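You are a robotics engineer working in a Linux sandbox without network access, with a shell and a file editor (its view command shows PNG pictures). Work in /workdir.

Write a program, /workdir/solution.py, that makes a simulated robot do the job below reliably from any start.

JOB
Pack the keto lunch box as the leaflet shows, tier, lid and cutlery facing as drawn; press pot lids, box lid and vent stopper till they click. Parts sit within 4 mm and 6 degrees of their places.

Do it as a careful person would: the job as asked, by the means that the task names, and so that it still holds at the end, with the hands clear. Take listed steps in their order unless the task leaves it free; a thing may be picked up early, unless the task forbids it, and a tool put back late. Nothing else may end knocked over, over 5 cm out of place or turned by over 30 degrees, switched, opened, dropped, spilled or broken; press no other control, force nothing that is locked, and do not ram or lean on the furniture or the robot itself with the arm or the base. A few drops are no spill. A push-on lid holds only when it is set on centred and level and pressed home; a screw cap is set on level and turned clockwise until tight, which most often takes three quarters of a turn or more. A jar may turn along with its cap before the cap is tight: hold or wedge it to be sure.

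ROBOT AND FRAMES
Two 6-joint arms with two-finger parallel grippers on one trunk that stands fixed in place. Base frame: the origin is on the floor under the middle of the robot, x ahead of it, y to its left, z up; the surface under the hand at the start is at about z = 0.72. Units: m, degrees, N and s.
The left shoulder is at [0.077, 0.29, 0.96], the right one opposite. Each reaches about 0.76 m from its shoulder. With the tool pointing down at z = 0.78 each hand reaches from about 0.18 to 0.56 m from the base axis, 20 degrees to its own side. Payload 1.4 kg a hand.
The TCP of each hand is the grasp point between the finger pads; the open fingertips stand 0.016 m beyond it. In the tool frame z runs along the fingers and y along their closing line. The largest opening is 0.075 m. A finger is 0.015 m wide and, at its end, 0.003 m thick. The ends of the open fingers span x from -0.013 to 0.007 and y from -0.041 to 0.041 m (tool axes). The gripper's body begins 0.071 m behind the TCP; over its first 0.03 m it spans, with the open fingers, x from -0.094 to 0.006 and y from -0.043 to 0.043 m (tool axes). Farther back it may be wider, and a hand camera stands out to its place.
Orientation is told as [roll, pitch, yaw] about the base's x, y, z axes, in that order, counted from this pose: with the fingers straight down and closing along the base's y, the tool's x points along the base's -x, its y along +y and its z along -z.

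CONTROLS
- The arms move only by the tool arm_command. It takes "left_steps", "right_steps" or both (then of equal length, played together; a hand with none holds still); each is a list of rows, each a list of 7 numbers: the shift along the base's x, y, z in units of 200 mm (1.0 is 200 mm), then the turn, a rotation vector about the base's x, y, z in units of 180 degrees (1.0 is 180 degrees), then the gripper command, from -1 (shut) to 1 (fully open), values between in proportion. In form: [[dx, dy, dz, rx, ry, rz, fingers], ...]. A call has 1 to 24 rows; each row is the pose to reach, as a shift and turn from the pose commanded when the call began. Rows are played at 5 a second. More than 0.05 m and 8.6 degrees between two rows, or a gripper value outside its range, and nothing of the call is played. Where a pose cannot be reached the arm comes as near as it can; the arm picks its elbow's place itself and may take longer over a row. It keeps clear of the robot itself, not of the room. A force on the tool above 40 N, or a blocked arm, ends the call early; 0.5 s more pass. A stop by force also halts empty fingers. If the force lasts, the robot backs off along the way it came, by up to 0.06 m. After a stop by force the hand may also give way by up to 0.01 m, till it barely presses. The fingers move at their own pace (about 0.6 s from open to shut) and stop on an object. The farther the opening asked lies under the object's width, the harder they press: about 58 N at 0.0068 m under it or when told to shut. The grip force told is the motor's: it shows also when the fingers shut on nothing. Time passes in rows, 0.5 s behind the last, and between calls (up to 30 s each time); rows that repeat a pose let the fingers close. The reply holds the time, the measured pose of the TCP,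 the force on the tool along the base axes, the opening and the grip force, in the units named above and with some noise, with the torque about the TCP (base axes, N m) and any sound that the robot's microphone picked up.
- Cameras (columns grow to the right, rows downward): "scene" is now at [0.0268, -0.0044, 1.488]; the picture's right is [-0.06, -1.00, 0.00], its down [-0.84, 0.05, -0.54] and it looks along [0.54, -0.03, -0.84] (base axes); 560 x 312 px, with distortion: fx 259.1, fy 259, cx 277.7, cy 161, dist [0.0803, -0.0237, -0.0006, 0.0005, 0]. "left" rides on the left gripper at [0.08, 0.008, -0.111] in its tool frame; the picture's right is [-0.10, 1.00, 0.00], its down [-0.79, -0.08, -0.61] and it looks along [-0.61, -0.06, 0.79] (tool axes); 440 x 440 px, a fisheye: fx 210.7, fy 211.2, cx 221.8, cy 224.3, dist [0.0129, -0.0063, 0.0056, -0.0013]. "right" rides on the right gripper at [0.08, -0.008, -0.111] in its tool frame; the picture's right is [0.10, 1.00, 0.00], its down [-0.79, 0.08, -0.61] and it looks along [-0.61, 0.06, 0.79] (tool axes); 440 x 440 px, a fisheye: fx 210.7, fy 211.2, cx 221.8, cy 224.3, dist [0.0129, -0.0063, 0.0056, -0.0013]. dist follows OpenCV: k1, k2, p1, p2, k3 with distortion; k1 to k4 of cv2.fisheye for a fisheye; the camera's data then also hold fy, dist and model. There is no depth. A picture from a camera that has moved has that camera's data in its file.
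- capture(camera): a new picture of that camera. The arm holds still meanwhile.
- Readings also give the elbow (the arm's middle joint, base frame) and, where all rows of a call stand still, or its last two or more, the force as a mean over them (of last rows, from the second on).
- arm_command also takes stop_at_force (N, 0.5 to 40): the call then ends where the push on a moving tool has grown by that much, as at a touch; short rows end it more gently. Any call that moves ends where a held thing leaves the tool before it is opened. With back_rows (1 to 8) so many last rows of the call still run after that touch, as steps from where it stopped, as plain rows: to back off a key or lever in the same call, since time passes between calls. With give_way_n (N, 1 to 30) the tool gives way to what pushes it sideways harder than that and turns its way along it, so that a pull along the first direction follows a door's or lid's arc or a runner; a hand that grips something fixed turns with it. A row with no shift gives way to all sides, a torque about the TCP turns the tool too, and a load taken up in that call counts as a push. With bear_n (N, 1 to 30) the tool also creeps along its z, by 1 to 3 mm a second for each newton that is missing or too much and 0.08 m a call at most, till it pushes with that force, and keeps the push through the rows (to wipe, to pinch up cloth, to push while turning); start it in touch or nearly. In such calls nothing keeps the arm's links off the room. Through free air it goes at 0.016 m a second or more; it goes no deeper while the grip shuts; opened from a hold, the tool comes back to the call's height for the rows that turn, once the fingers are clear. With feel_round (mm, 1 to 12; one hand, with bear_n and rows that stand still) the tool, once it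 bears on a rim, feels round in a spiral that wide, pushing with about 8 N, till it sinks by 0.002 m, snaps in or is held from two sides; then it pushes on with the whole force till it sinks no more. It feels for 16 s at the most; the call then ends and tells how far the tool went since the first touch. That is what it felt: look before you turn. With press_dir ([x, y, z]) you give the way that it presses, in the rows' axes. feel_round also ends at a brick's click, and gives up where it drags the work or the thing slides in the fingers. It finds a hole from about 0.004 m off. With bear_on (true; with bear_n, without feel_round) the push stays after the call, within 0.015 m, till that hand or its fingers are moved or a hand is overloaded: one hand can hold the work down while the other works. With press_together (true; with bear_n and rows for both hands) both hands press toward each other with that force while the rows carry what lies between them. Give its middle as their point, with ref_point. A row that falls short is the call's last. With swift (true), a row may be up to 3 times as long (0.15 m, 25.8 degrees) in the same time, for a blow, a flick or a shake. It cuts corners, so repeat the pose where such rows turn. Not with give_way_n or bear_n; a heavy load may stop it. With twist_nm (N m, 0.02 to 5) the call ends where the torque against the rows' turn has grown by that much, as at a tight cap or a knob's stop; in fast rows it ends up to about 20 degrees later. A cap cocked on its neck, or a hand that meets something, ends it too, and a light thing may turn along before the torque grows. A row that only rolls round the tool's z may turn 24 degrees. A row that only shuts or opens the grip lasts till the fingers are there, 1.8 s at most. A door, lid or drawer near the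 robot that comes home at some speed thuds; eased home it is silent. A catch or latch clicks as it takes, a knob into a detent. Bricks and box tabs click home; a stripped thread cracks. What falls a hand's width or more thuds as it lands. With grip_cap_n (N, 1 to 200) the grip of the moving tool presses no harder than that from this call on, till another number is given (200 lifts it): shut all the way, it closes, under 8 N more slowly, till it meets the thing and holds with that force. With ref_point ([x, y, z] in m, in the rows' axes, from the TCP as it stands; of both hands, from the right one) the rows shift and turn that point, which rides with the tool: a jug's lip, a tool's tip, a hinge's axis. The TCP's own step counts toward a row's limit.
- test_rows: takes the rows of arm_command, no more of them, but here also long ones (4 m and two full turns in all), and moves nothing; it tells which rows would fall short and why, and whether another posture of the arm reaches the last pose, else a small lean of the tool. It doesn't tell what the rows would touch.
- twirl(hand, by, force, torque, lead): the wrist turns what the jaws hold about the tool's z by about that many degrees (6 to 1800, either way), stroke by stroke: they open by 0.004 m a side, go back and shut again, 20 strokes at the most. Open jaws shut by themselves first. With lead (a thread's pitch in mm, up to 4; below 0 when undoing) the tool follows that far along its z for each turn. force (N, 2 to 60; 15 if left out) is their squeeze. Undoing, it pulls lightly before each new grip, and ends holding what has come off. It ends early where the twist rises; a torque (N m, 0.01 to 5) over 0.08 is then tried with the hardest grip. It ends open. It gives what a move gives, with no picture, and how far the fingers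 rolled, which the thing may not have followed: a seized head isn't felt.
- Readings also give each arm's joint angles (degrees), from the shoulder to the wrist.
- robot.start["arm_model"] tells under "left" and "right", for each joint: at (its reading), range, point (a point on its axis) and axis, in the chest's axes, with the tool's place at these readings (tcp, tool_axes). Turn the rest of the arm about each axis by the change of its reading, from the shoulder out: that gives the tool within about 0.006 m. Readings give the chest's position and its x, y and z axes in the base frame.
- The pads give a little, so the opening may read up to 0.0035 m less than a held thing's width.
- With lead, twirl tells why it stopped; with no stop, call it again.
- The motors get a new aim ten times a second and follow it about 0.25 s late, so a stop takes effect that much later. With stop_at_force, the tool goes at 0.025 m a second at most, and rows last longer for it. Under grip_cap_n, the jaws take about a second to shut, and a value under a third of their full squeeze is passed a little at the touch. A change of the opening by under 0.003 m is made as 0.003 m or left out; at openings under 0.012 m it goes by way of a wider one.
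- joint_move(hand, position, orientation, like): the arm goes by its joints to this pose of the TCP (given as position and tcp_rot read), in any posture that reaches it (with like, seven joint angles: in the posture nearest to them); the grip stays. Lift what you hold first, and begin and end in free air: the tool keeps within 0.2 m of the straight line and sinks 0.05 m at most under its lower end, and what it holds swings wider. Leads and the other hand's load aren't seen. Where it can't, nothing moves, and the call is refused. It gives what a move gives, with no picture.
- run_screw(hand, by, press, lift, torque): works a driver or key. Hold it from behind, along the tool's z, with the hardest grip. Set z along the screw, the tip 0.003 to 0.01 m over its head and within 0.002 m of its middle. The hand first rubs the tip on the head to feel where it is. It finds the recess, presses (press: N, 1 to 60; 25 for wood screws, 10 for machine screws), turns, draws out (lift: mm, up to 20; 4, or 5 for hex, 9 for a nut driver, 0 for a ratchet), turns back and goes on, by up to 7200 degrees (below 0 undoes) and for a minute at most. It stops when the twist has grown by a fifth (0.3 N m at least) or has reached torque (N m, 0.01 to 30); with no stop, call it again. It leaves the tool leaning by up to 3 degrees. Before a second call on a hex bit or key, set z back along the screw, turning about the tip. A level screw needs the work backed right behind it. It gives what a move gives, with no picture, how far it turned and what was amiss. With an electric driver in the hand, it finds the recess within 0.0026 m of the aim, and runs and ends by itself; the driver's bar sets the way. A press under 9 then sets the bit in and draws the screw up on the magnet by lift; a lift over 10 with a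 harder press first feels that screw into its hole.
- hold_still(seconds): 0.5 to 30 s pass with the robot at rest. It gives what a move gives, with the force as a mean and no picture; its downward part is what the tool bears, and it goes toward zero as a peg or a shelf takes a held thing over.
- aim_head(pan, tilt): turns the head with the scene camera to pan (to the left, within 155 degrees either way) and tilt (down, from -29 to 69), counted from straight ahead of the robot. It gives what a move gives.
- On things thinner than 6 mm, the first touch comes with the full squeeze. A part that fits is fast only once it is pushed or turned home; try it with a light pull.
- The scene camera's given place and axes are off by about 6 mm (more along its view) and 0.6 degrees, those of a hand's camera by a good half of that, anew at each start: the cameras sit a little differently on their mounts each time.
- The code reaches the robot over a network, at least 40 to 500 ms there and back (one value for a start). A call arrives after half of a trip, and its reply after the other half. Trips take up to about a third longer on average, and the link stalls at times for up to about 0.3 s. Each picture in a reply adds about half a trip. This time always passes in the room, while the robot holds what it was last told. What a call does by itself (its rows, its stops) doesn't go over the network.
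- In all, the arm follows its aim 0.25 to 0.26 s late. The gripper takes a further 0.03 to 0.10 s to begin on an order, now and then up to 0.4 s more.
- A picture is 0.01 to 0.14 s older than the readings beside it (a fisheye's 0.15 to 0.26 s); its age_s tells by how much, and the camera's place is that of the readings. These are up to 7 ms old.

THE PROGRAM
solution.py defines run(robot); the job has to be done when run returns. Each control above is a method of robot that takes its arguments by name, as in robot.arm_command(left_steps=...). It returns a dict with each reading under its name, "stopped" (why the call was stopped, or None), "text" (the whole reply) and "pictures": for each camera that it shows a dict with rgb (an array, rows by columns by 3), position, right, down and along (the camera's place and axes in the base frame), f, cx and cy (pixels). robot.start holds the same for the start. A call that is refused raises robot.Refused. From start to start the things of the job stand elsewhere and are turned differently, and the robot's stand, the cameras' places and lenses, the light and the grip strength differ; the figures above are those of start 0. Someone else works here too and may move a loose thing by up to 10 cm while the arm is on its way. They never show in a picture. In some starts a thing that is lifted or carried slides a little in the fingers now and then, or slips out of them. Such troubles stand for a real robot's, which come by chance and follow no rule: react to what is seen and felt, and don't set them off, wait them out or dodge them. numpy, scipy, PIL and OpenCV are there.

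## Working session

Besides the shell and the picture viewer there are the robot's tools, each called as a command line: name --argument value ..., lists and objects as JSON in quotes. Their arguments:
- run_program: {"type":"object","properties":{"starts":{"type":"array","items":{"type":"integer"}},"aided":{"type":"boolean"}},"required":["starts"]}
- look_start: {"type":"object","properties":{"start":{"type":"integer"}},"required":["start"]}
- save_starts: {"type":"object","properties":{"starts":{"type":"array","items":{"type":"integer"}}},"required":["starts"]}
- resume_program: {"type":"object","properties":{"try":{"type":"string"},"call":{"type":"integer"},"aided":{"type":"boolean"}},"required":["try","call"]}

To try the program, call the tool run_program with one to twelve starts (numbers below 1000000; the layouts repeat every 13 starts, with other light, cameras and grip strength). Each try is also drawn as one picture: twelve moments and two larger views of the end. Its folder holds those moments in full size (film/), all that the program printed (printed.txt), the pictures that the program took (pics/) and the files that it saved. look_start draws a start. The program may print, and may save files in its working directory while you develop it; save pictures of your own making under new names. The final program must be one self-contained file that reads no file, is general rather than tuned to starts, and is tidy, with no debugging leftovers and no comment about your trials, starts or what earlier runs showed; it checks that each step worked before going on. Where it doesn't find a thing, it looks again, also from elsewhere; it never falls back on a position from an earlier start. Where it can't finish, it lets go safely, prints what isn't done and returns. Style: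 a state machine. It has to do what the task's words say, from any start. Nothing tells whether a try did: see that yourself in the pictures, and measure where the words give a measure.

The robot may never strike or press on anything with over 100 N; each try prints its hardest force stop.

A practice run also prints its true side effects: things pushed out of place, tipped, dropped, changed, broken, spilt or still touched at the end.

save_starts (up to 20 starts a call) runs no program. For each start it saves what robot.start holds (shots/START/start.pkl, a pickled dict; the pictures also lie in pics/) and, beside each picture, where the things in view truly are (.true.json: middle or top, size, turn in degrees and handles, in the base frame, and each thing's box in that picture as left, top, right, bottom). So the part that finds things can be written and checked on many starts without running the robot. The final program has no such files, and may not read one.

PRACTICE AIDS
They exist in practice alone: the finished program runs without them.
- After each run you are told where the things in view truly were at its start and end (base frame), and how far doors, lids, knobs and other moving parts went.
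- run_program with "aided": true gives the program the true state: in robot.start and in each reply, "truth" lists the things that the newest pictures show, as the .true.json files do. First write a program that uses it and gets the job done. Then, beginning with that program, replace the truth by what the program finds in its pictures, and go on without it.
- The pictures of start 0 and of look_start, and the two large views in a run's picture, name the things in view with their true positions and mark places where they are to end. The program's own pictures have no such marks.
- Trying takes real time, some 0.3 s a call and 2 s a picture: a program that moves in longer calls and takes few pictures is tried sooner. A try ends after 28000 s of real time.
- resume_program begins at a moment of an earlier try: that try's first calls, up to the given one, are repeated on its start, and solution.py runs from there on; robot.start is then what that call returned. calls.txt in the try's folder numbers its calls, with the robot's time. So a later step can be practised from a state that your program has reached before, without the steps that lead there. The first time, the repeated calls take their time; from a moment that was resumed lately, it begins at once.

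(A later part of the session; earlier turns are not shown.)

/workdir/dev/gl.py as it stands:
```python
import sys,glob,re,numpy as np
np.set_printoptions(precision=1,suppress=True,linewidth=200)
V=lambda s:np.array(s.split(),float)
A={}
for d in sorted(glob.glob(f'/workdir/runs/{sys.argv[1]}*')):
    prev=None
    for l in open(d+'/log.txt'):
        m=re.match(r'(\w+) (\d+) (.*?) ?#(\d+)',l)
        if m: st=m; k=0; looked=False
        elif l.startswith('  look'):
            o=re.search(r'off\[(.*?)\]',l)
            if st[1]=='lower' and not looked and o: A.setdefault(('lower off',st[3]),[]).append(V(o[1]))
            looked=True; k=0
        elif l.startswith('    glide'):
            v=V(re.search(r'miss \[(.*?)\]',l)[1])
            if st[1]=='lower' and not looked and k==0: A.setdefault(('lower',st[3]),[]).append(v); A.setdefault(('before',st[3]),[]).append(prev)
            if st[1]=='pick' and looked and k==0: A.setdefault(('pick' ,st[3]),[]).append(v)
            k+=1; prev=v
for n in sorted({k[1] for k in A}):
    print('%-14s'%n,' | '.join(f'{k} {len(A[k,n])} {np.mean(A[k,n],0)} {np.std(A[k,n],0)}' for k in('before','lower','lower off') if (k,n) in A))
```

```bash
cd /workdir/dev; cat hook.py; cat lg.sh; timeout 300 python3 ck.py 024 0.6 2>&1 | tail -70
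```

```text
import os, pickle, time, traceback, builtins
np.set_printoptions(precision=1,suppress=True,linewidth=200)
NAMES={'upper tier':'tier','dip pot':'pot','hard boiled egg':'egg','waxed cheese round':'cheese','lunch fork':'fork','lunch spoon':'spoon','egg cradle':'cradle'}
LOG=None if globals().get('OFFLINE') else open('log.txt','w')
def log(*a): builtins.print(*a,file=LOG,flush=True)
def show(d): return f'{d[:3]*1e3}{d[3:]/DEG}'
Job.done=property(lambda J:next((i for i,s in enumerate(J.steps) if not s.done),21))
class Spy:
    def __init__(s,r): s.r=r; s.start=r.start; s.Refused=r.Refused; s.n=0; s.truth=r.start.get('truth'); s.t=0; s.data=[]; s.tape=[]
    def __getattr__(s,name):
        def call(**k):
            rep=getattr(s.r,name)(**k); s.n+=1; s.truth=rep.get('truth') or s.truth; s.t=rep.get('t',s.t)
            if OPT.get('tape'): s.tape.append((name,k,rep))
            if name in('arm_command','joint_move'):
                extra=[l for l in rep['text'].split('\n') if l.strip() and not l.startswith(('t:','left_','right_','chest ','head pan','left joints','right joints','truth'))]; s.F=rep['right_force']
                o={a:b for a,b in k.items() if 'steps' not in a}; h='left' if 'left_steps' in k or k.get('hand')=='left' else 'right'
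                if extra or o: log(f'    #{s.n}',o,extra,'w',rep[h+'_gripper_width'],'g',rep[h+'_finger_force'],'F',rep[h+'_force'])
                if OPT.get('trace'):
                    c=s.r.capture(camera='right'); s.n+=1
                    log('   trace',s.n,len(k.get('right_steps',[])),rep['right_position'],rep['right_tcp_rot'],rep['right_gripper_width'],rep['right_force'],[(u['name'][:3],u['centre'],u['tilt']) for u in c['truth'] if u['centre'][0]<.4 and 'egg' in u['name']])
            return rep
        return call
FITS=[]
_fit=Belief.fit
def fit_(self,picture,*a,**k):
    f=_fit(self,picture,*a,**k)
    if f:
        key=tuple(id(t) for t in a[1]); FITS[:]=[x for x in FITS if x[0]!=key]; FITS.append((key,f))
    return f
Belief.fit=fit_
_look=Bench.look
def look_(self,arm,*sus,**k):
    del FITS[:]; before=[t.local for t in sus]; cam0=arm.pose if arm else np.eye(4)
    _look(self,arm,*sus,**k); spy=self.robot; J=spy.job
    im=cv2.resize((self.picture.rgb*1.25)[...,::-1].clip(0,255).astype(np.uint8),None,fx=1.5,fy=1.5,interpolation=cv2.INTER_CUBIC)
    for p,f in FITS:
        for q,w in zip(f.rim.pixel,f.share): cv2.circle(im,tuple(int(v) for v in ((q+.5)*1.5-.5)*16),10,(0,255,0) if w>.5 else (0,0,255),-1,cv2.LINE_AA,4)
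    cv2.putText(im,f'{spy.n} {spy.state}',(5,18),0,.6,(255,255,255)); cv2.imwrite(f'o{spy.n:04d}.jpg',im[:500])
    msg=f'  look #{spy.n} cam{(arm.position-cam0[:3,3])*1e3 if arm else ""}'
    for t,b in zip(sus,before):
        msg+=f' | {t.name} {t.shown} {t.match:.2f} d{show(untwist(inv(b)@t.local))}'
    if J.thing is not None and J.thing.known and spy.truth:
        c=apply(J.thing.pose,Z*J.thing.shape.high[2]/2); tr=[t for t in spy.truth if NAMES.get(t['name'],t['name'])==J.thing.name]
        if tr:
            t=min(tr,key=lambda t:norm(c-t['centre'])); msg+=f" | err{(c-t['centre'])*1e3} tilt {tilt_of(J.thing.pose):.1f}/{t['tilt']}"
    if J.thing is not None and J.place is not None and spy.state not in('approach','pick','seek','survey'): msg+=' | off'+show(untwist(inv(J.goal)@J.thing.pose))+f' lift {J.thing.lift(J.setting(J.goal))*1e3:.1f} Fz {J.arm.reply[J.arm.side+"_force"][2]} w {J.arm.width*1e3:.1f}'
    log(msg)
Bench.look=look_
_ease=Arm.glide
def glide_(self,goal,*a,**k):
    _ease(self,goal,*a,**k); log(f'    glide #{self.robot.n} miss',show(self.miss(goal)),'bias',show(self.bias),'F',self.reply[self.side+'_force'])
Arm.glide=glide_
for _n in('press','rub'):
    def _w(n,f):
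        def g(self,goal,*a): f(self,goal,*a); log(f'    {n} #{self.robot.n} {a[0]} N miss',show(self.miss(goal)),'F',self.reply[self.side+'_force'])
        return g
    setattr(Arm,_n,_w(_n,getattr(Arm,_n)))
def report(J,spy):
    for t in J.bench.things:
        c=apply(t.pose,Z*t.shape.high[2]/2); tr=[u for u in (spy.start.get('truth') or []) if NAMES.get(u['name'],u['name'])==t.name]
        log('   ',t.name,t.known,c*1e3,f'{yaw_of(t.pose):.1f}',(c-min(tr,key=lambda u:norm(c-u['centre']))['centre'])*1e3 if tr else '')
import io,zlib,base64,sys,types
class Pk(pickle.Pickler):
    def persistent_id(s,o):
        if isinstance(o,Spy): return ('spy',)
        if isinstance(o,Shape): return ('shape',next((n for n,v in SHAPES.items() if v is o),int(np.sign(o.middle[1]))))
        if isinstance(o,Picture): return ('pic',{**o.__dict__,'raw':None,'rgb':cv2.imencode('.png',o.raw)[1].tobytes()})
def dumps(o): f=io.BytesIO(); Pk(f).dump(o); return zlib.compress(f.getvalue(),1)
def loads(b,spy=None):
    class Un(pickle.Unpickler):
        def find_class(s,m,n): return globals()[n] if m==Job.__module__ or m=='<run_path>' else super().find_class(m,n)
        def persistent_load(s,p):
            if p[0]=='spy': return spy
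            if p[0]=='shape': return SHAPES[p[1]] if p[1] in SHAPES else finger_shape(p[1])
            o=Picture.__new__(Picture); o.__dict__.update(p[1]); o.raw=cv2.imdecode(np.frombuffer(o.rgb,np.uint8),1); o.rgb=np.minimum(o.raw/np.float32(o.light),np.float32(255/np.max(o.light))); return o
    return Un(io.BytesIO(zlib.decompress(b))).load()
_pi=Picture.__init__
def pi_(s,d,light=1.0): _pi(s,d,light); s.light=light; s.raw=np.asarray(d['rgb'],np.uint8)
Picture.__init__=pi_
_cap=Bench.capture
def cap_(self,arm=None):
    _cap(self,arm)
    if OPT.get('dump'): open(f'l{self.robot.n:04d}.pkl','wb').write(dumps((self.robot.job,self.robot.state,self.robot.truth)))
Bench.capture=cap_
def run(robot):
    m=types.ModuleType(Job.__module__); m.__dict__.update(globals()); sys.modules[Job.__module__]=m
    spy=Spy(robot); t0=time.time()
    if 'resume' in OPT:
        J,name=loads(base64.b64decode(OPT['resume']),spy); spy.job=J; spy.n=OPT['call']; state=getattr(J,OPT.get('state',name))
        for a,b in zip(J.steps,leaflet()): a.place,a.entry,a.tip=b.place,b.entry,b.tip
        J.only=OPT.get('only',getattr(J,'only',None))
    else:
        J=spy.job=Job(spy); state=J.survey
        J.only=OPT.get('sets',{}).get(tuple(robot.start['left_position']))
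    try:
        while state:
            spy.state=state.__name__
            if spy.state=='next_step':
                for i,s_ in enumerate(J.steps):
                    if J.only and i not in J.only: s_.done=True; s_.placings=3
            if spy.state=='finish' and OPT.get('skip') and J.done<21 and J.done and not J.held and J.stops<=12:
                k=J.done; log('SKIPPED',k); builtins.print('SKIPPED',k)
                for i,s_ in enumerate(J.steps):
                    if i==k or (s_.base is not None and (s_.base==k or J.steps[s_.base].base==k)): s_.done=True; s_.placings=3
                state=J.next_step; continue
            if spy.state in('next_step','align','press','lower'):
                open(f's{spy.n:04d}.pkl','wb').write(dumps((J,spy.state)))
                if J.done>=OPT.get('stop',99): break
            log(f'{spy.state} {J.done} {J.thing.name if J.thing else ""} #{spy.n} t={spy.t:.0f} real={time.time()-t0:.0f}')
            state=J.advance(state)
            if spy.state=='survey': report(J,spy)
            if spy.state=='check': log('  errors',' '.join(f'{i}:{error(s_):.2f}' for i,s_ in enumerate(J.steps) if s_.thing and s_.base is not None and s_.thing.parent and (s_ is J.step or s_.name in SLIDING)))
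            if spy.state=='check' and spy.truth:
                for t in spy.truth:
                    if NAMES.get(t['name'],t['name'])==J.thing.name and norm(np.array(t['centre'])-J.thing.position)<.08: log('  truth',t['centre'],t['foot_top_z'],t['yaw'],t['tilt'])
            if spy.state=='plan' and J.grasp is not None:
                T=J.thing.pose@J.grasp; U=J.goal@J.grasp
                log('  grasp',J.arm.side,'lean %.0f'%np.degrees(np.arcsin(-T[2,0])),'yaw %.0f -> %.0f'%(wrap(yaw_of(T)+180),wrap(yaw_of(U)+180)),T[:3,3]*1e3,U[:3,3]*1e3)
    except Exception as e:
        log(traceback.format_exc()); builtins.print('CRASH',repr(e))
    builtins.print('done',J.done,'real %.0f'%(time.time()-t0))
#!/bin/bash
# lg.sh RUN fromcall tocall [g]
f=$(ls -d /workdir/runs/$1*|head -1)/log.txt
python3 - "$f" $2 $3 $4 <<'P'
import sys,re
n=0
for l in open(sys.argv[1]):
    m=re.search(r'#(\d+)',l); n=int(m.group(1)) if m else n
    if not int(sys.argv[2])<=n<=int(sys.argv[3]): continue
    if len(sys.argv)<5 and ('glide' in l or "'grip_cap_n'" in l and "[]" in l): continue
    if re.match(r'    [a-z ]+ True',l): continue
    l=re.sub(r' real=\d+','',l); l=re.sub(r'\[ +','[',l); l=re.sub(r' +',' ',l); l=re.sub(r'-?0\. ','0 ',l); l=re.sub(r'-?0\.\]','0]',l); l=l.replace(' ]',']').replace('d[0 0 0][0 0 0]','d0')
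    print(l.rstrip()[:260])
P
38 1 cradle #63 0.31 err [ 3.1 -0.6  0.4] tilt 0.1 / 0 off [ 0.  -1.2 -0.1] [0.1 0.  0.2]
38 2 ice pack #91 0.07 err [2.7 0.2 0.3] tilt 0.2 / 0 off [ 0.2  0.2 -0.3] [ 0.1 -0.   0. ]
38 5 egg #178 0.34 err [ 0.  -0.1  0.7] tilt 0.1 / 9 off [1. 1. 0.] [-0.   0.  -0.2]
40 2 ice pack #96 0.1 err [ 2.5 -0.3  0.3] tilt 0.2 / 0 off [ 0.3 -0.2 -0.2] [ 0.1  0.  -0.2]
40 5 egg #205 0.25 err [-0.1  0.2  0.7] tilt 0.1 / 8 off [ 1.  -0.1  0. ] [0.  0.  0.2]
43 5 egg #178 0.22 err [-0.1 -0.2  0.7] tilt 0.1 / 6 off [ 0.8 -0.4  0.1] [0.  0.  0.2]
44 1 cradle #64 0.13 err [3.  0.1 0.5] tilt 0.2 / 0 off [ 0.5  0.  -0.1] [ 0.2 -0.   0.2]
44 2 ice pack #97 0.08 err [ 3.5 -0.   0.2] tilt 0.2 / 0 off [ 0.  -0.2 -0.3] [ 0.  -0.1 -0.4]
44 11 divider #441 5.52 err [  5.8 -27.4 -29.1] tilt 1.1 / 42 off [ 15.3 -16.5   0. ] [ -1.1  -0.1 -11.6]
44 13 tier #611 1.18 err [ 0.6 -0.4  0.6] tilt 3.1 / 3 off [0.2 2.6 4.6] [ 3.3 -0.   0.2]
44 13 tier #663 1.09 err [0.3 0.4 1. ] tilt 2.6 / 3 off [-1.4  2.4  4. ] [ 2.9 -0.   0.4]
44 13 tier #714 1.08 err [-0.3  0.8  1. ] tilt 2.6 / 3 off [-0.6  3.   3.9] [ 2.8 -0.1  0.3]
44 14 almond cup #741 0.14 err [-0.5  0.1  0.2] tilt 2.6 / 3 off [-0.5  0.1 -0.2] [ 0.  -0.  -0.1]
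44 15 olive cup #768 0.26 err [-0.4  0.3  0.1] tilt 2.6 / 3 off [-0.6  0.9 -0.3] [ 0.1 -0.  -0.2]
44 16 blueberry cup #799 0.2 err [-1.1 -0.6  0.4] tilt 2.8 / 3 off [ 0.4 -0.7 -0.2] [-0.1  0.   0.2]
44 20 fork #953 0.38 err [-0.2  0.7  1. ] tilt 2.5 / 3 off [-1.3 -0.7 -0. ] [ 0.  -0.1  0.2]
46 5 egg #190 0.24 err [ 0.8  0.1 -0.3] tilt 0.2 / 3 off [0.9 0.4 0. ] [-0.   0.   0.3]
48 5 egg #161 0.07 err [ 1.   0.6 -0.3] tilt 0.2 / 3 off [0.3 0.1 0.1] [0.  0.  0.3]
48 7 cheese #221 0.79 err [-0.8 -0.2 18.5] tilt 0.2 / 0 off [-3.1  0.7 -0.2] [ 0.  -0.  -0.1]
48 8 cheese #250 1.3 err [-3.7 -3.6 18.7] tilt 0.3 / 0 off [ 3.1 -4.2 -0.2] [-0. -0. -0.]
48 7 cheese #296 1.83 err [-0.5  3.2 18.4] tilt 0.2 / 0 off [-4.9  5.4 -0.3] [-0.  -0.   0.3]
49 2 ice pack #87 0.12 err [2.8 0.1 0.1] tilt 0.2 / 0 off [ 0.3 -0.4 -0.3] [ 0.1 -0.  -0.2]
cradle         11 mean [ 1.   0.1  0.4 -0.2 -0.3 -0.1  0.2  0. ] sd [1.2 0.4 0.1 0.4 0.8 0.  0.  0. ]
ice pack       10 mean [ 2.  -0.1  0.3  0.2  0.3 -0.2  0.2  0. ] sd [0.8 0.2 0.1 0.2 0.7 0.1 0.  0. ]
pot            22 mean [ 0.2  0.1  0.7 -0.4  0.1 -0.   0.1  0. ] sd [0.6 0.3 0.1 0.4 0.5 0.  0.1 0. ]
egg            22 mean [-0.2 -0.2  0.1  0.3  0.1  0.   0.2  1.6] sd [0.5 0.4 0.5 0.4 0.3 0.  0.1 2.6]
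cheese         23 mean [-0.6  0.2  3.2 -0.5 -0.2 -0.1  0.1  0. ] sd [0.9 1.1 5.9 1.4 1.8 0.1 0.1 0. ]
divider        21 mean [ 0.1 -1.4 -0.4  0.2 -0.7  0.   0.2  2. ] sd [1.5 5.8 6.4 3.4 3.5 0.  0.2 8.9]
tier           13 mean [ 0.   0.4  1.1 -0.1  0.2  1.   0.7  0.7] sd [0.4 0.4 0.2 0.7 1.4 1.7 1.1 1.3]
almond cup     11 mean [ 0.2  0.1  0.4  0.3 -0.4 -0.2  0.8  0.3] sd [0.5 0.4 0.4 0.6 0.8 0.3 1.1 0.9]
olive cup      11 mean [-0.3  0.   0.5 -0.9  0.2 -0.2  0.4  0.3] sd [0.5 0.3 0.3 0.6 0.5 0.1 0.7 0.9]
blueberry cup  11 mean [ 0.  -0.7  0.6 -0.3 -0.8 -0.2  0.5  0.3] sd [0.6 0.4 0.3 0.5 0.3 0.1 0.7 0.9]
spoon          11 mean [-0.3  0.3  1.  -0.6 -0.8 -0.   0.4  0.2] sd [0.3 0.5 0.2 0.7 0.2 0.  0.5 0.6]
fork           11 mean [-0.1  0.4  0.7 -0.3 -0.7 -0.   0.5  0.3] sd [0.1 0.5 0.3 0.7 0.1 0.  0.6 0.9]
```

```bash
cd /workdir/dev; timeout 100 python3 gl.py 024 2>&1 | tail -40; ls ../runs/024_start45; cat ../runs/024_start45/printed.txt | cut -c1-260 | head -120
```

```text
almond cup     before 11 [ 0.2 -0.   0.4] [0.5 0.3 0.3] | lower 11 [-0.   0.4  0.3] [0.6 0.5 0.8] | lower off 11 [ 0.3 -0.4 -0.3] [0.6 0.5 0.9]
blueberry cup  before 11 [ 0.4 -0.1  0.2] [0.3 0.4 0.5] | lower 11 [ 0.9 -0.6  0.3] [0.8 0.9 0.8] | lower off 11 [-0.6  0.2 -0.2] [0.7 0.6 1.1]
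box            before 11 [ 0.7  0.9 -1.8] [0.9 1.2 1. ] | lower 11 [ 0.6  0.8 -2.7] [0.5 0.8 0.5] | lower off 11 [ 0.3 -0.1  2.4] [0.4 1.  0.5]
cheese         before 23 [ 0.1 -0.1 -0.2] [0.5 0.5 0.5] | lower 23 [ 1.1 -0.8  0.2] [1.4 0.8 0.9] | lower off 23 [-0.4 -0.1 -0.2] [0.9 0.8 0.9]
cradle         before 11 [-0.1 -0.2 -0.2] [0.4 0.4 0.6] | lower 11 [0.3 0.1 0.3] [0.7 0.4 0.3] | lower off 11 [ 0.2 -0.1 -0.6] [0.5 0.9 0.2]
divider        before 24 [ 0.4 -0.2  0.2] [0.4 0.4 0.4] | lower 24 [-1.1  0.  -1.5] [0.7 0.5 0.6] | lower off 24 [ 0.8  0.1 10.6] [ 1.8  0.4 23.4]
egg            before 22 [ 0.3 -0.3 -0. ] [0.4 0.5 0.7] | lower 22 [-0.5 -0.5 -0.5] [0.3 0.5 0.4] | lower off 22 [0.4 0.2 0.5] [0.5 0.4 0.5]
fork           before 11 [ 0.4 -0.   0.5] [0.3 0.3 0.4] | lower 11 [-0.1 -1.   0. ] [0.3 0.6 0.4] | lower off 11 [-0.6 -0.2 -0.1] [0.5 0.4 0.3]
ice pack       before 10 [ 0.3 -0.2  0.2] [0.5 0.5 0.7] | lower 10 [-0.4 -0.3 -0.5] [0.9 0.5 0.4] | lower off 10 [-0.5 -0.   3.5] [0.1 0.5 0.3]
lid            before 22 [ 0.1 -0.3 -0.4] [0.5 0.6 1. ] | lower 22 [-0.8 -0.4 -2.3] [1.1 0.6 0.7] | lower off 22 [-0.5  0.7  2.3] [0.5 1.2 0.7]
olive cup      before 11 [ 0.4  0.  -0. ] [0.4 0.5 0.5] | lower 11 [ 0.9 -0.6  0.4] [0.5 0.4 0.5] | lower off 11 [-0.5  0.4 -0.5] [0.5 0.5 0.5]
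pot            before 22 [ 0.2 -0.1  0.2] [0.6 0.5 0.5] | lower 22 [0.1 0.3 0.1] [0.4 0.5 0.4] | lower off 22 [-0.2  0.1 -0.1] [0.4 0.4 0.4]
pot lid        before 44 [-0.2 -0.1 -0.8] [0.7 0.8 1.1] | lower 44 [ 0.2  0.6 -1.4] [1.1 0.9 1.6] | lower off 44 [-0.4  0.2  1.5] [1.1 0.5 1.6]
spoon          before 11 [ 0.1 -0.2  0.3] [0.3 0.6 0.3] | lower 11 [ 0.2 -1.3  0.6] [0.3 0.6 0.5] | lower off 11 [-0.5 -0.4 -0.8] [0.6 0.4 0.4]
stopper        before 11 [ 0.2 -0.1  0.1] [0.5 0.3 0.6] | lower 11 [-0.2  0.2 -1.6] [0.3 0.4 0.6] | lower off 11 [0.2 0.1 1.5] [0.4 0.2 0.5]
tier           before 33 [-0.2  0.1  0.3] [0.8 0.7 1.1] | lower 33 [-0.6 -0.2 -3.1] [0.9 0.9 2.8] | lower off 33 [-0.3  0.6  2.8] [0.8 1.1 2.5]
calls.txt
film
film.png
l0003.pkl
l0006.pkl
l0008.pkl
l0011.pkl
l0013.pkl
l0015.pkl
l0017.pkl
l0019.pkl
l0023.pkl
l0026.pkl
l0035.pkl
l0037.pkl
l0039.pkl
l0041.pkl
l0043.pkl
l0045.pkl
l0047.pkl
l0049.pkl
l0051.pkl
l0053.pkl
l0055.pkl
l0057.pkl
l0059.pkl
log.txt
o0006.jpg
o0008.jpg
o0011.jpg
o0013.jpg
o0015.jpg
o0017.jpg
o0019.jpg
o0023.jpg
o0026.jpg
o0035.jpg
o0037.jpg
o0039.jpg
o0041.jpg
o0043.jpg
o0045.jpg
o0047.jpg
o0049.jpg
o0051.jpg
o0053.jpg
o0055.jpg
o0057.jpg
o0059.jpg
pics
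printed.txt
s0015.pkl
s0033.pkl
s0035.pkl
s0037.pkl
s0041.pkl
s0043.pkl
s0051.pkl
s0053.pkl
s0055.pkl
s0059.pkl
solution.py
not done: box, cradle, ice pack, pot, pot, egg, egg, cheese, cheese, pot lid, pot lid, divider, divider, tier, almond cup, olive cup, blueberry cup, lid, stopper, spoon, fork
done 0 real 417
```

```bash
cd /workdir/dev; ./lg.sh 024_start45 0 70 g; cp ../runs/024_start45/film.png ../v/a.png
```

```text
survey 0 #0 t=0
 look #6 cam[4.6 -3.5 2.]
 look #8 cam[5. -0.7 -1.5]
 look #11 cam[4.3 -3.2 1.]
 look #13 cam[-0.9 0.3 -2.1]
 look #15 cam[-1.7 -0.4 0.7]
next_step 0 #15 t=55
plan 0 box #15 t=55
 grasp right lean 24 yaw 0 -> 0 [606.2 -174.4 763.9] [332.8 -501.3 763.9]
approach 0 box #15 t=55
 look #17 cam[-0.5 2.7 -0.6] | box 169 0.84 d[0.4 0 0.1][0 0 -0.1]
pick 0 box #17 t=60
 glide #18 miss [0.1 0.3 -1.1][0.1 -0.1 0.3] bias [0 0 0][0 0 0] F [-9.7, -3.0, -1.0]
 look #19 cam[0.3 -0.3 0.2] | box 156 0.84 d[0 -0.1 0][0 0 0]
 glide #20 miss [1.3 1.8 1.9][0 -0.3 -0.2] bias [0 0.1 -0.6][0 -0.1 0.1] F [-11.8, -2.4, 0.0]
 glide #21 miss [-0.2 -0.4 0.9][0.1 0.1 0] bias [0.7 1. 0.4][0.1 -0.2 0.1] F [4.7, 2.2, -0.3]
 #22 {'grip_cap_n': 200} [] w 0.0026 g 51.4 F [-0.1, -0.4, 0.8]
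 look #23 cam[0.3 0.5 0]
 glide #24 miss [7.6 2.5 17.][1. -1.8 0.1] bias [0.6 0.9 0.8][0.1 -0.1 0] F [2.5, 1.2, -3.2]
carry 0 box #24 t=86
 look #26 cam[0 -0.7 -0.5] | box 108 0.45 d[0.2 -10.4 -9.9][-6.2 -0.1 0.3] | off[-311.1 230.8 106.7][-10.6 -2.5 0] lift 126.2 Fz -3.8 w 2.6
 #27 {} ['stopped in row 20 (right hand): the held thing left the tool; the commanded pose is now the measured one'] w 0.0 g 39.4 F [-0.3, -0.2, -0.1]
recover 0 box #27 t=93
 glide #30 miss [0.7 -0.5 0.6][-0.2 -0.2 0] bias [0 0 0][0 0 0] F [0.0, -0.5, -0.5]
lost 0 box #30 t=102
withdraw 0 box #30 t=102
 glide #32 miss [-0.9 0.6 1.9][0 -0.1 -0.2] bias [0 0 0][0 0 0] F [1.6, -0.5, -0.2]
next_step 0 box #33 t=110
seek 0 box #33 t=110
 look #35 cam[0.7 0.6 0.6]
next_step 0 box #35 t=112
plan 0 box #35 t=112
 grasp right lean 0 yaw 82 -> 90 [417.2 -225.7 764.2] [258.5 -378. 764.]
approach 0 box #35 t=112
 look #37 cam[0.4 0.2 0.6] | box 118 0.36 d[2.6 -4.5 -0.4][0 -0.1 -3.4]
next_step 0 box #37 t=122
plan 0 box #37 t=122
 grasp right lean 4 yaw 79 -> -90 [413. -223.6 763.6] [411.5 -381.3 764.1]
approach 0 box #37 t=122
 look #39 cam[-0.4 -0.4 0.6] | box 121 0.38 d[0.2 6.6 -1.2][0.3 -0.4 -1.9]
pick 0 box #39 t=126
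 glide #40 miss [-0.3 1.8 -1.][-0.2 0.1 0.3] bias [0 0 0][0 0 0] F [-0.4, 0.1, -1.0]
 look #41 cam[-0.2 0.2 -0.1] | box 112 0.27 d0
next_step 0 box #41 t=133
plan 0 box #41 t=133
 grasp right lean 5 yaw 77 -> -90 [407.6 -220.4 762.2] [411.5 -381.3 764.1]
approach 0 box #41 t=133
 look #43 cam[-0.9 0.1 -0.8] | box 110 0.19 d[0 0.4 -0.6][0.1 -0.1 0]
next_step 0 box #43 t=136
seek 0 box #43 t=136
 look #45 cam[-0.2 0.5 0.4]
 look #47 cam[0 1.3 0]
 look #49 cam[0.5 -0.8 0.5]
 look #51 cam
next_step 0 box #51 t=171
plan 0 box #51 t=171
 grasp right lean 4 yaw -41 -> 90 [384.6 -379.9 760.9] [411.5 -378.7 764.1]
approach 0 box #51 t=171
 look #53 cam[0.2 0.9 0] | box 150 0.25 d[0.2 -0.1 -0.1][0 0 0]
next_step 0 box #53 t=181
seek 0 box #53 t=181
 look #55 cam[2.9 1. 0.7]
next_step 0 box #55 t=187
plan 0 box #55 t=187
 grasp right lean 4 yaw -9 -> -90 [423.3 -331.3 766.8] [258.5 -381.3 764.1]
approach 0 box #55 t=187
 look #57 cam[0.4 0.8 -0.1] | box 153 0.49 d[-6.1 -1.2 0.6][0 -0.1 1.5]
pick 0 box #57 t=195
 glide #58 miss [0.7 0.1 0.1][0.3 -0.1 -0.4] bias [-0.1 0.9 -0.5][-0.1 0 0.2] F [-2.4, 0.2, -0.4]
 look #59 cam[1. 0.3 -0.2] | box 131 0.40 d[3.2 8.3 3.][0.7 -1. -0.1]
next_step 0 box #59 t=202
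give_up 0 box #59 t=202
finish 0 box #59 t=202
park 0 box #59 t=202
```

View /workdir/v/a.png

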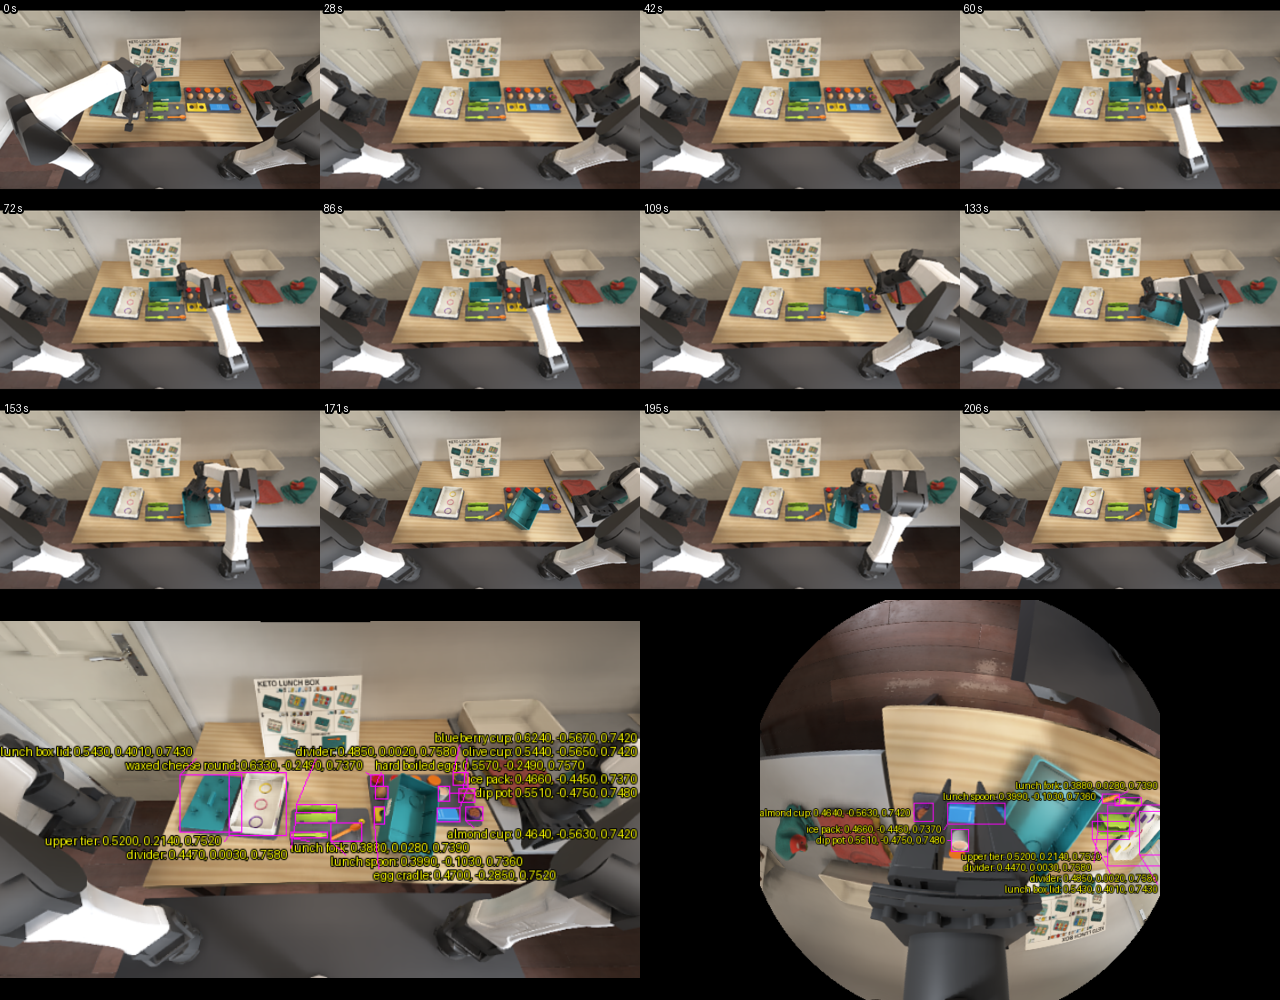

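```bash
cd /workdir/dev; ./lg.sh 024_start40 96 120 g; echo; ./lg.sh 024_start47 117 142 g; grep -n -A3 -E '^ *(10[3-9]|110) ' ../runs/024_start40/calls.txt | cut -c1-200 | head -20
```

```text
 look #96 cam[-0.2 -0.3 0.5] | box 88 0.86 d[0 0.1 0][0 0 0] | cradle 145 0.88 d0 | ice pack 94 0.81 d[0 -0.4 -0.1][0.1 0 0.1] | err[3.1 -0.1 0.3] tilt 0.2/0 | off[0.3 -0.2 -0.2][0.1 0 -0.2] lift 0.6 Fz 0.6 w 56.4
 errors 1:0.14 2:0.10
 truth [0.332, -0.459, 0.733] [0.724, 0.742] 90.0 0
next_step 3 ice pack #96 t=317
plan 3 pot #96 t=317
 grasp right lean 24 yaw -10 -> 10 [560.5 -392.7 766.1] [369.3 -299.9 762.4]
approach 3 pot #96 t=317
 look #98 cam[-0.4 -1.5 0.5] | pot 71 0.92 d0 | err[2.7 0.8 0.1] tilt 0.3/0
pick 3 pot #98 t=327
 glide #99 miss [2.7 -0.1 3.][-0.1 -0.3 -0.3] bias [0 0 0][0 0 0] F [-5.4, 0.8, -0.3]
 look #100 cam[0 0.7 0.5] | pot 71 0.85 d0 | err[2.7 0.8 0.1] tilt 0.4/0
 glide #101 miss [-0.5 -0.1 -2.2][0 0.1 0.1] bias [1.3 0 1.5][0 -0.1 -0.1] F [0.8, 0.5, -0.3]
 #102 {'grip_cap_n': 12} [] w 0.0426 g 13.8 F [-0.3, 0.3, -0.7]
 #103 {'grip_cap_n': 12} [] w 0.0426 g 13.6 F [-0.5, 0.3, 0.1]
 look #104 cam[-0.1 -0.1 0.2] | err[3. 0.3 0.2] tilt 0.3/0
 glide #105 miss [2.6 -0.4 9.][-0.2 -1.2 -0.1] bias [1.1 -0.1 0.4][0 -0.1 -0.1] F [5.7, -0.6, -2.2]
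carry 3 pot #105 t=350
 #106 {} ['stopped in row 4 (right hand): the held thing left the tool; the commanded pose is now the measured one'] w 0.031 g 0.0 F [-4.5, 0.4, -1.1]
recover 3 pot #106 t=352
 glide #109 miss [0.3 1.3 1.][0 -0.2 0] bias [0 0 0][0 0 0] F [-0.1, -0.2, 0.1]
lost 3 pot #109 t=361
withdraw 3 pot #109 t=361
 glide #111 miss [1. 0.4 3.4][0.1 -0.4 0.2] bias [0 0 0][0 0 0] F [2.0, -0.9, -0.4]
next_step 3 pot #112 t=369
seek 3 pot #112 t=369
 look #114 cam[-0.2 -0.9 0.5]
next_step 3 pot #114 t=371
plan 3 pot #114 t=371
 grasp right lean 24 yaw -10 -> 10 [552.8 -387.1 766.1] [369.2 -299.9 762.5]
approach 3 pot #114 t=371
 look #116 cam[-0.4 -1.1 0.3] | pot 71 0.92 d[-0.1 0 0.1][0 0 0] | err[2.9 0.5 0.3] tilt 0.0/0
pick 3 pot #116 t=382
 glide #117 miss [0.3 -0.8 -0.5][0.1 0 0.1] bias [0 0 0][0 0 0] F [-4.6, 1.4, -1.2]
 look #118 cam[0 0 0.5] | pot 72 0.81 d[0.1 0 -0.1][0 0 0] | err[3. 0.5 0.1] tilt 0.1/0
 glide #119 miss [1.1 0.6 1.5][0 0 -0.2] bias [0.2 -0.4 -0.3][0.1 0 0.1] F [-2.3, 0.7, -0.6]
 #120 {'grip_cap_n': 12} [] w 0.0428 g 9.7 F [-3.5, 0.2, 0.2]

 look #117 cam[0 0 -0.3] | box 152 0.89 d[0.2 0.1 0][0 0 0.1] | cradle 109 0.74 d0 | ice pack 63 0.84 d[-0.1 -0.3 0][0 -0.3 0] | pot 57 0.84 d[0 0.1 0][-0.1 0 0] | err[-1.8 -2.5 0.5] tilt 0.2/0 | off[-0.7 -0.3 -0.1][-0.2 0 0.3] lift -0.0 Fz -0.3 w 49.5
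 errors 1:0.34 2:0.23 3:0.18
 truth [0.329, -0.295, 0.744] [0.724, 0.764] -115.0 0
next_step 4 pot #117 t=365
plan 4 pot #117 t=365
 grasp right lean -4 yaw -120 -> -50 [529.1 -481.6 766.] [258.1 -300 762.6]
approach 4 pot #117 t=365
 look #119 cam[0.2 0.7 0.3] | pot 71 0.87 d0 | err[-1.5 -2.3 0.1] tilt 0.3/0
pick 4 pot #119 t=376
 glide #120 miss [1.6 -0.9 -0.4][-0.1 0 0.1] bias [0 0 0][0 0 0] F [1.3, -0.6, -0.2]
 look #121 cam[-0.5 0 -0.4] | pot 71 0.90 d0 | err[-1.5 -2.3 0.1] tilt 0.3/0
 glide #122 miss [0.1 -2. 0.9][0.1 -0.1 -0.1] bias [0.8 -0.5 -0.2][0 0 0] F [-5.3, 3.3, 0.9]
 glide #123 miss [2. 2.6 1.6][0.1 -0.1 0.3] bias [0.9 -1.4 0.3][0 -0.1 0] F [6.1, -3.1, -1.9]
 glide #124 miss [0 -0.7 -0.6][0 -0.1 0] bias [1.9 -0.2 1.1][0 -0.1 0.1] F [-5.3, 2.0, -1.5]
 #125 {'grip_cap_n': 12} [] w 0.0422 g 14.3 F [3.3, -1.6, 0.2]
 #126 {'grip_cap_n': 12} [] w 0.0422 g 14.8 F [2.1, -1.0, -0.2]
 look #127 cam[-0.1 0.5 -0.7] | err[-1.7 -2. 0] tilt 0.1/0
 glide #128 miss [1.8 -1. 6.][-0.2 -0.7 -0.2] bias [1.8 -0.5 0.8][0 -0.2 0.1] F [-4.1, 1.4, -1.0]
carry 4 pot #128 t=412
 #129 {} ['stopped in row 4 (right hand): the held thing left the tool; the commanded pose is now the measured one'] w 0.0264 g 0.0 F [-7.9, 4.7, -0.9]
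recover 4 pot #129 t=415
 glide #132 miss [-1.1 -0.3 -1.9][0 0.1 -0.3] bias [0 0 0][0 0 0] F [-5.9, 3.9, -1.5]
lost 4 pot #132 t=423
withdraw 4 pot #132 t=423
 glide #134 miss [-6.9 2.6 0.9][0.8 1.8 0] bias [0 0 0][0 0 0] F [7.9, -4.6, 2.6]
next_step 4 pot #135 t=432
seek 4 pot #135 t=432
 look #138 cam[-0.3 -0.6 -0.2]
next_step 4 pot #138 t=439
plan 4 pot #138 t=439
 grasp right lean -4 yaw -130 -> -50 [541.2 -488.8 765.7] [258. -299.8 762.6]
approach 4 pot #138 t=439
 look #141 cam[0.1 0.8 -0.1] | pot 71 0.89 d[-0.4 0.1 0][0 0 0] | err[-1.5 -2.7 -0.1] tilt 0.0/0
pick 4 pot #141 t=453
 glide #142 miss [1.3 -0.1 1.2][0 0 0.3] bias [0 0 0][0 0 0] F [-2.5, 1.8, -0.2]
103:103 343.9 s arm_command
104:104 344.2 s capture
105:105 350.2 s arm_command
106:106 352.1 s arm_command
107:107 353.8 s arm_command
108:108 355.0 s arm_command
109:109 360.8 s arm_command
110:110 362.4 s arm_command
111-111 368.0 s arm_command
112-112 369.3 s arm_command
113-113 371.3 s arm_command
```

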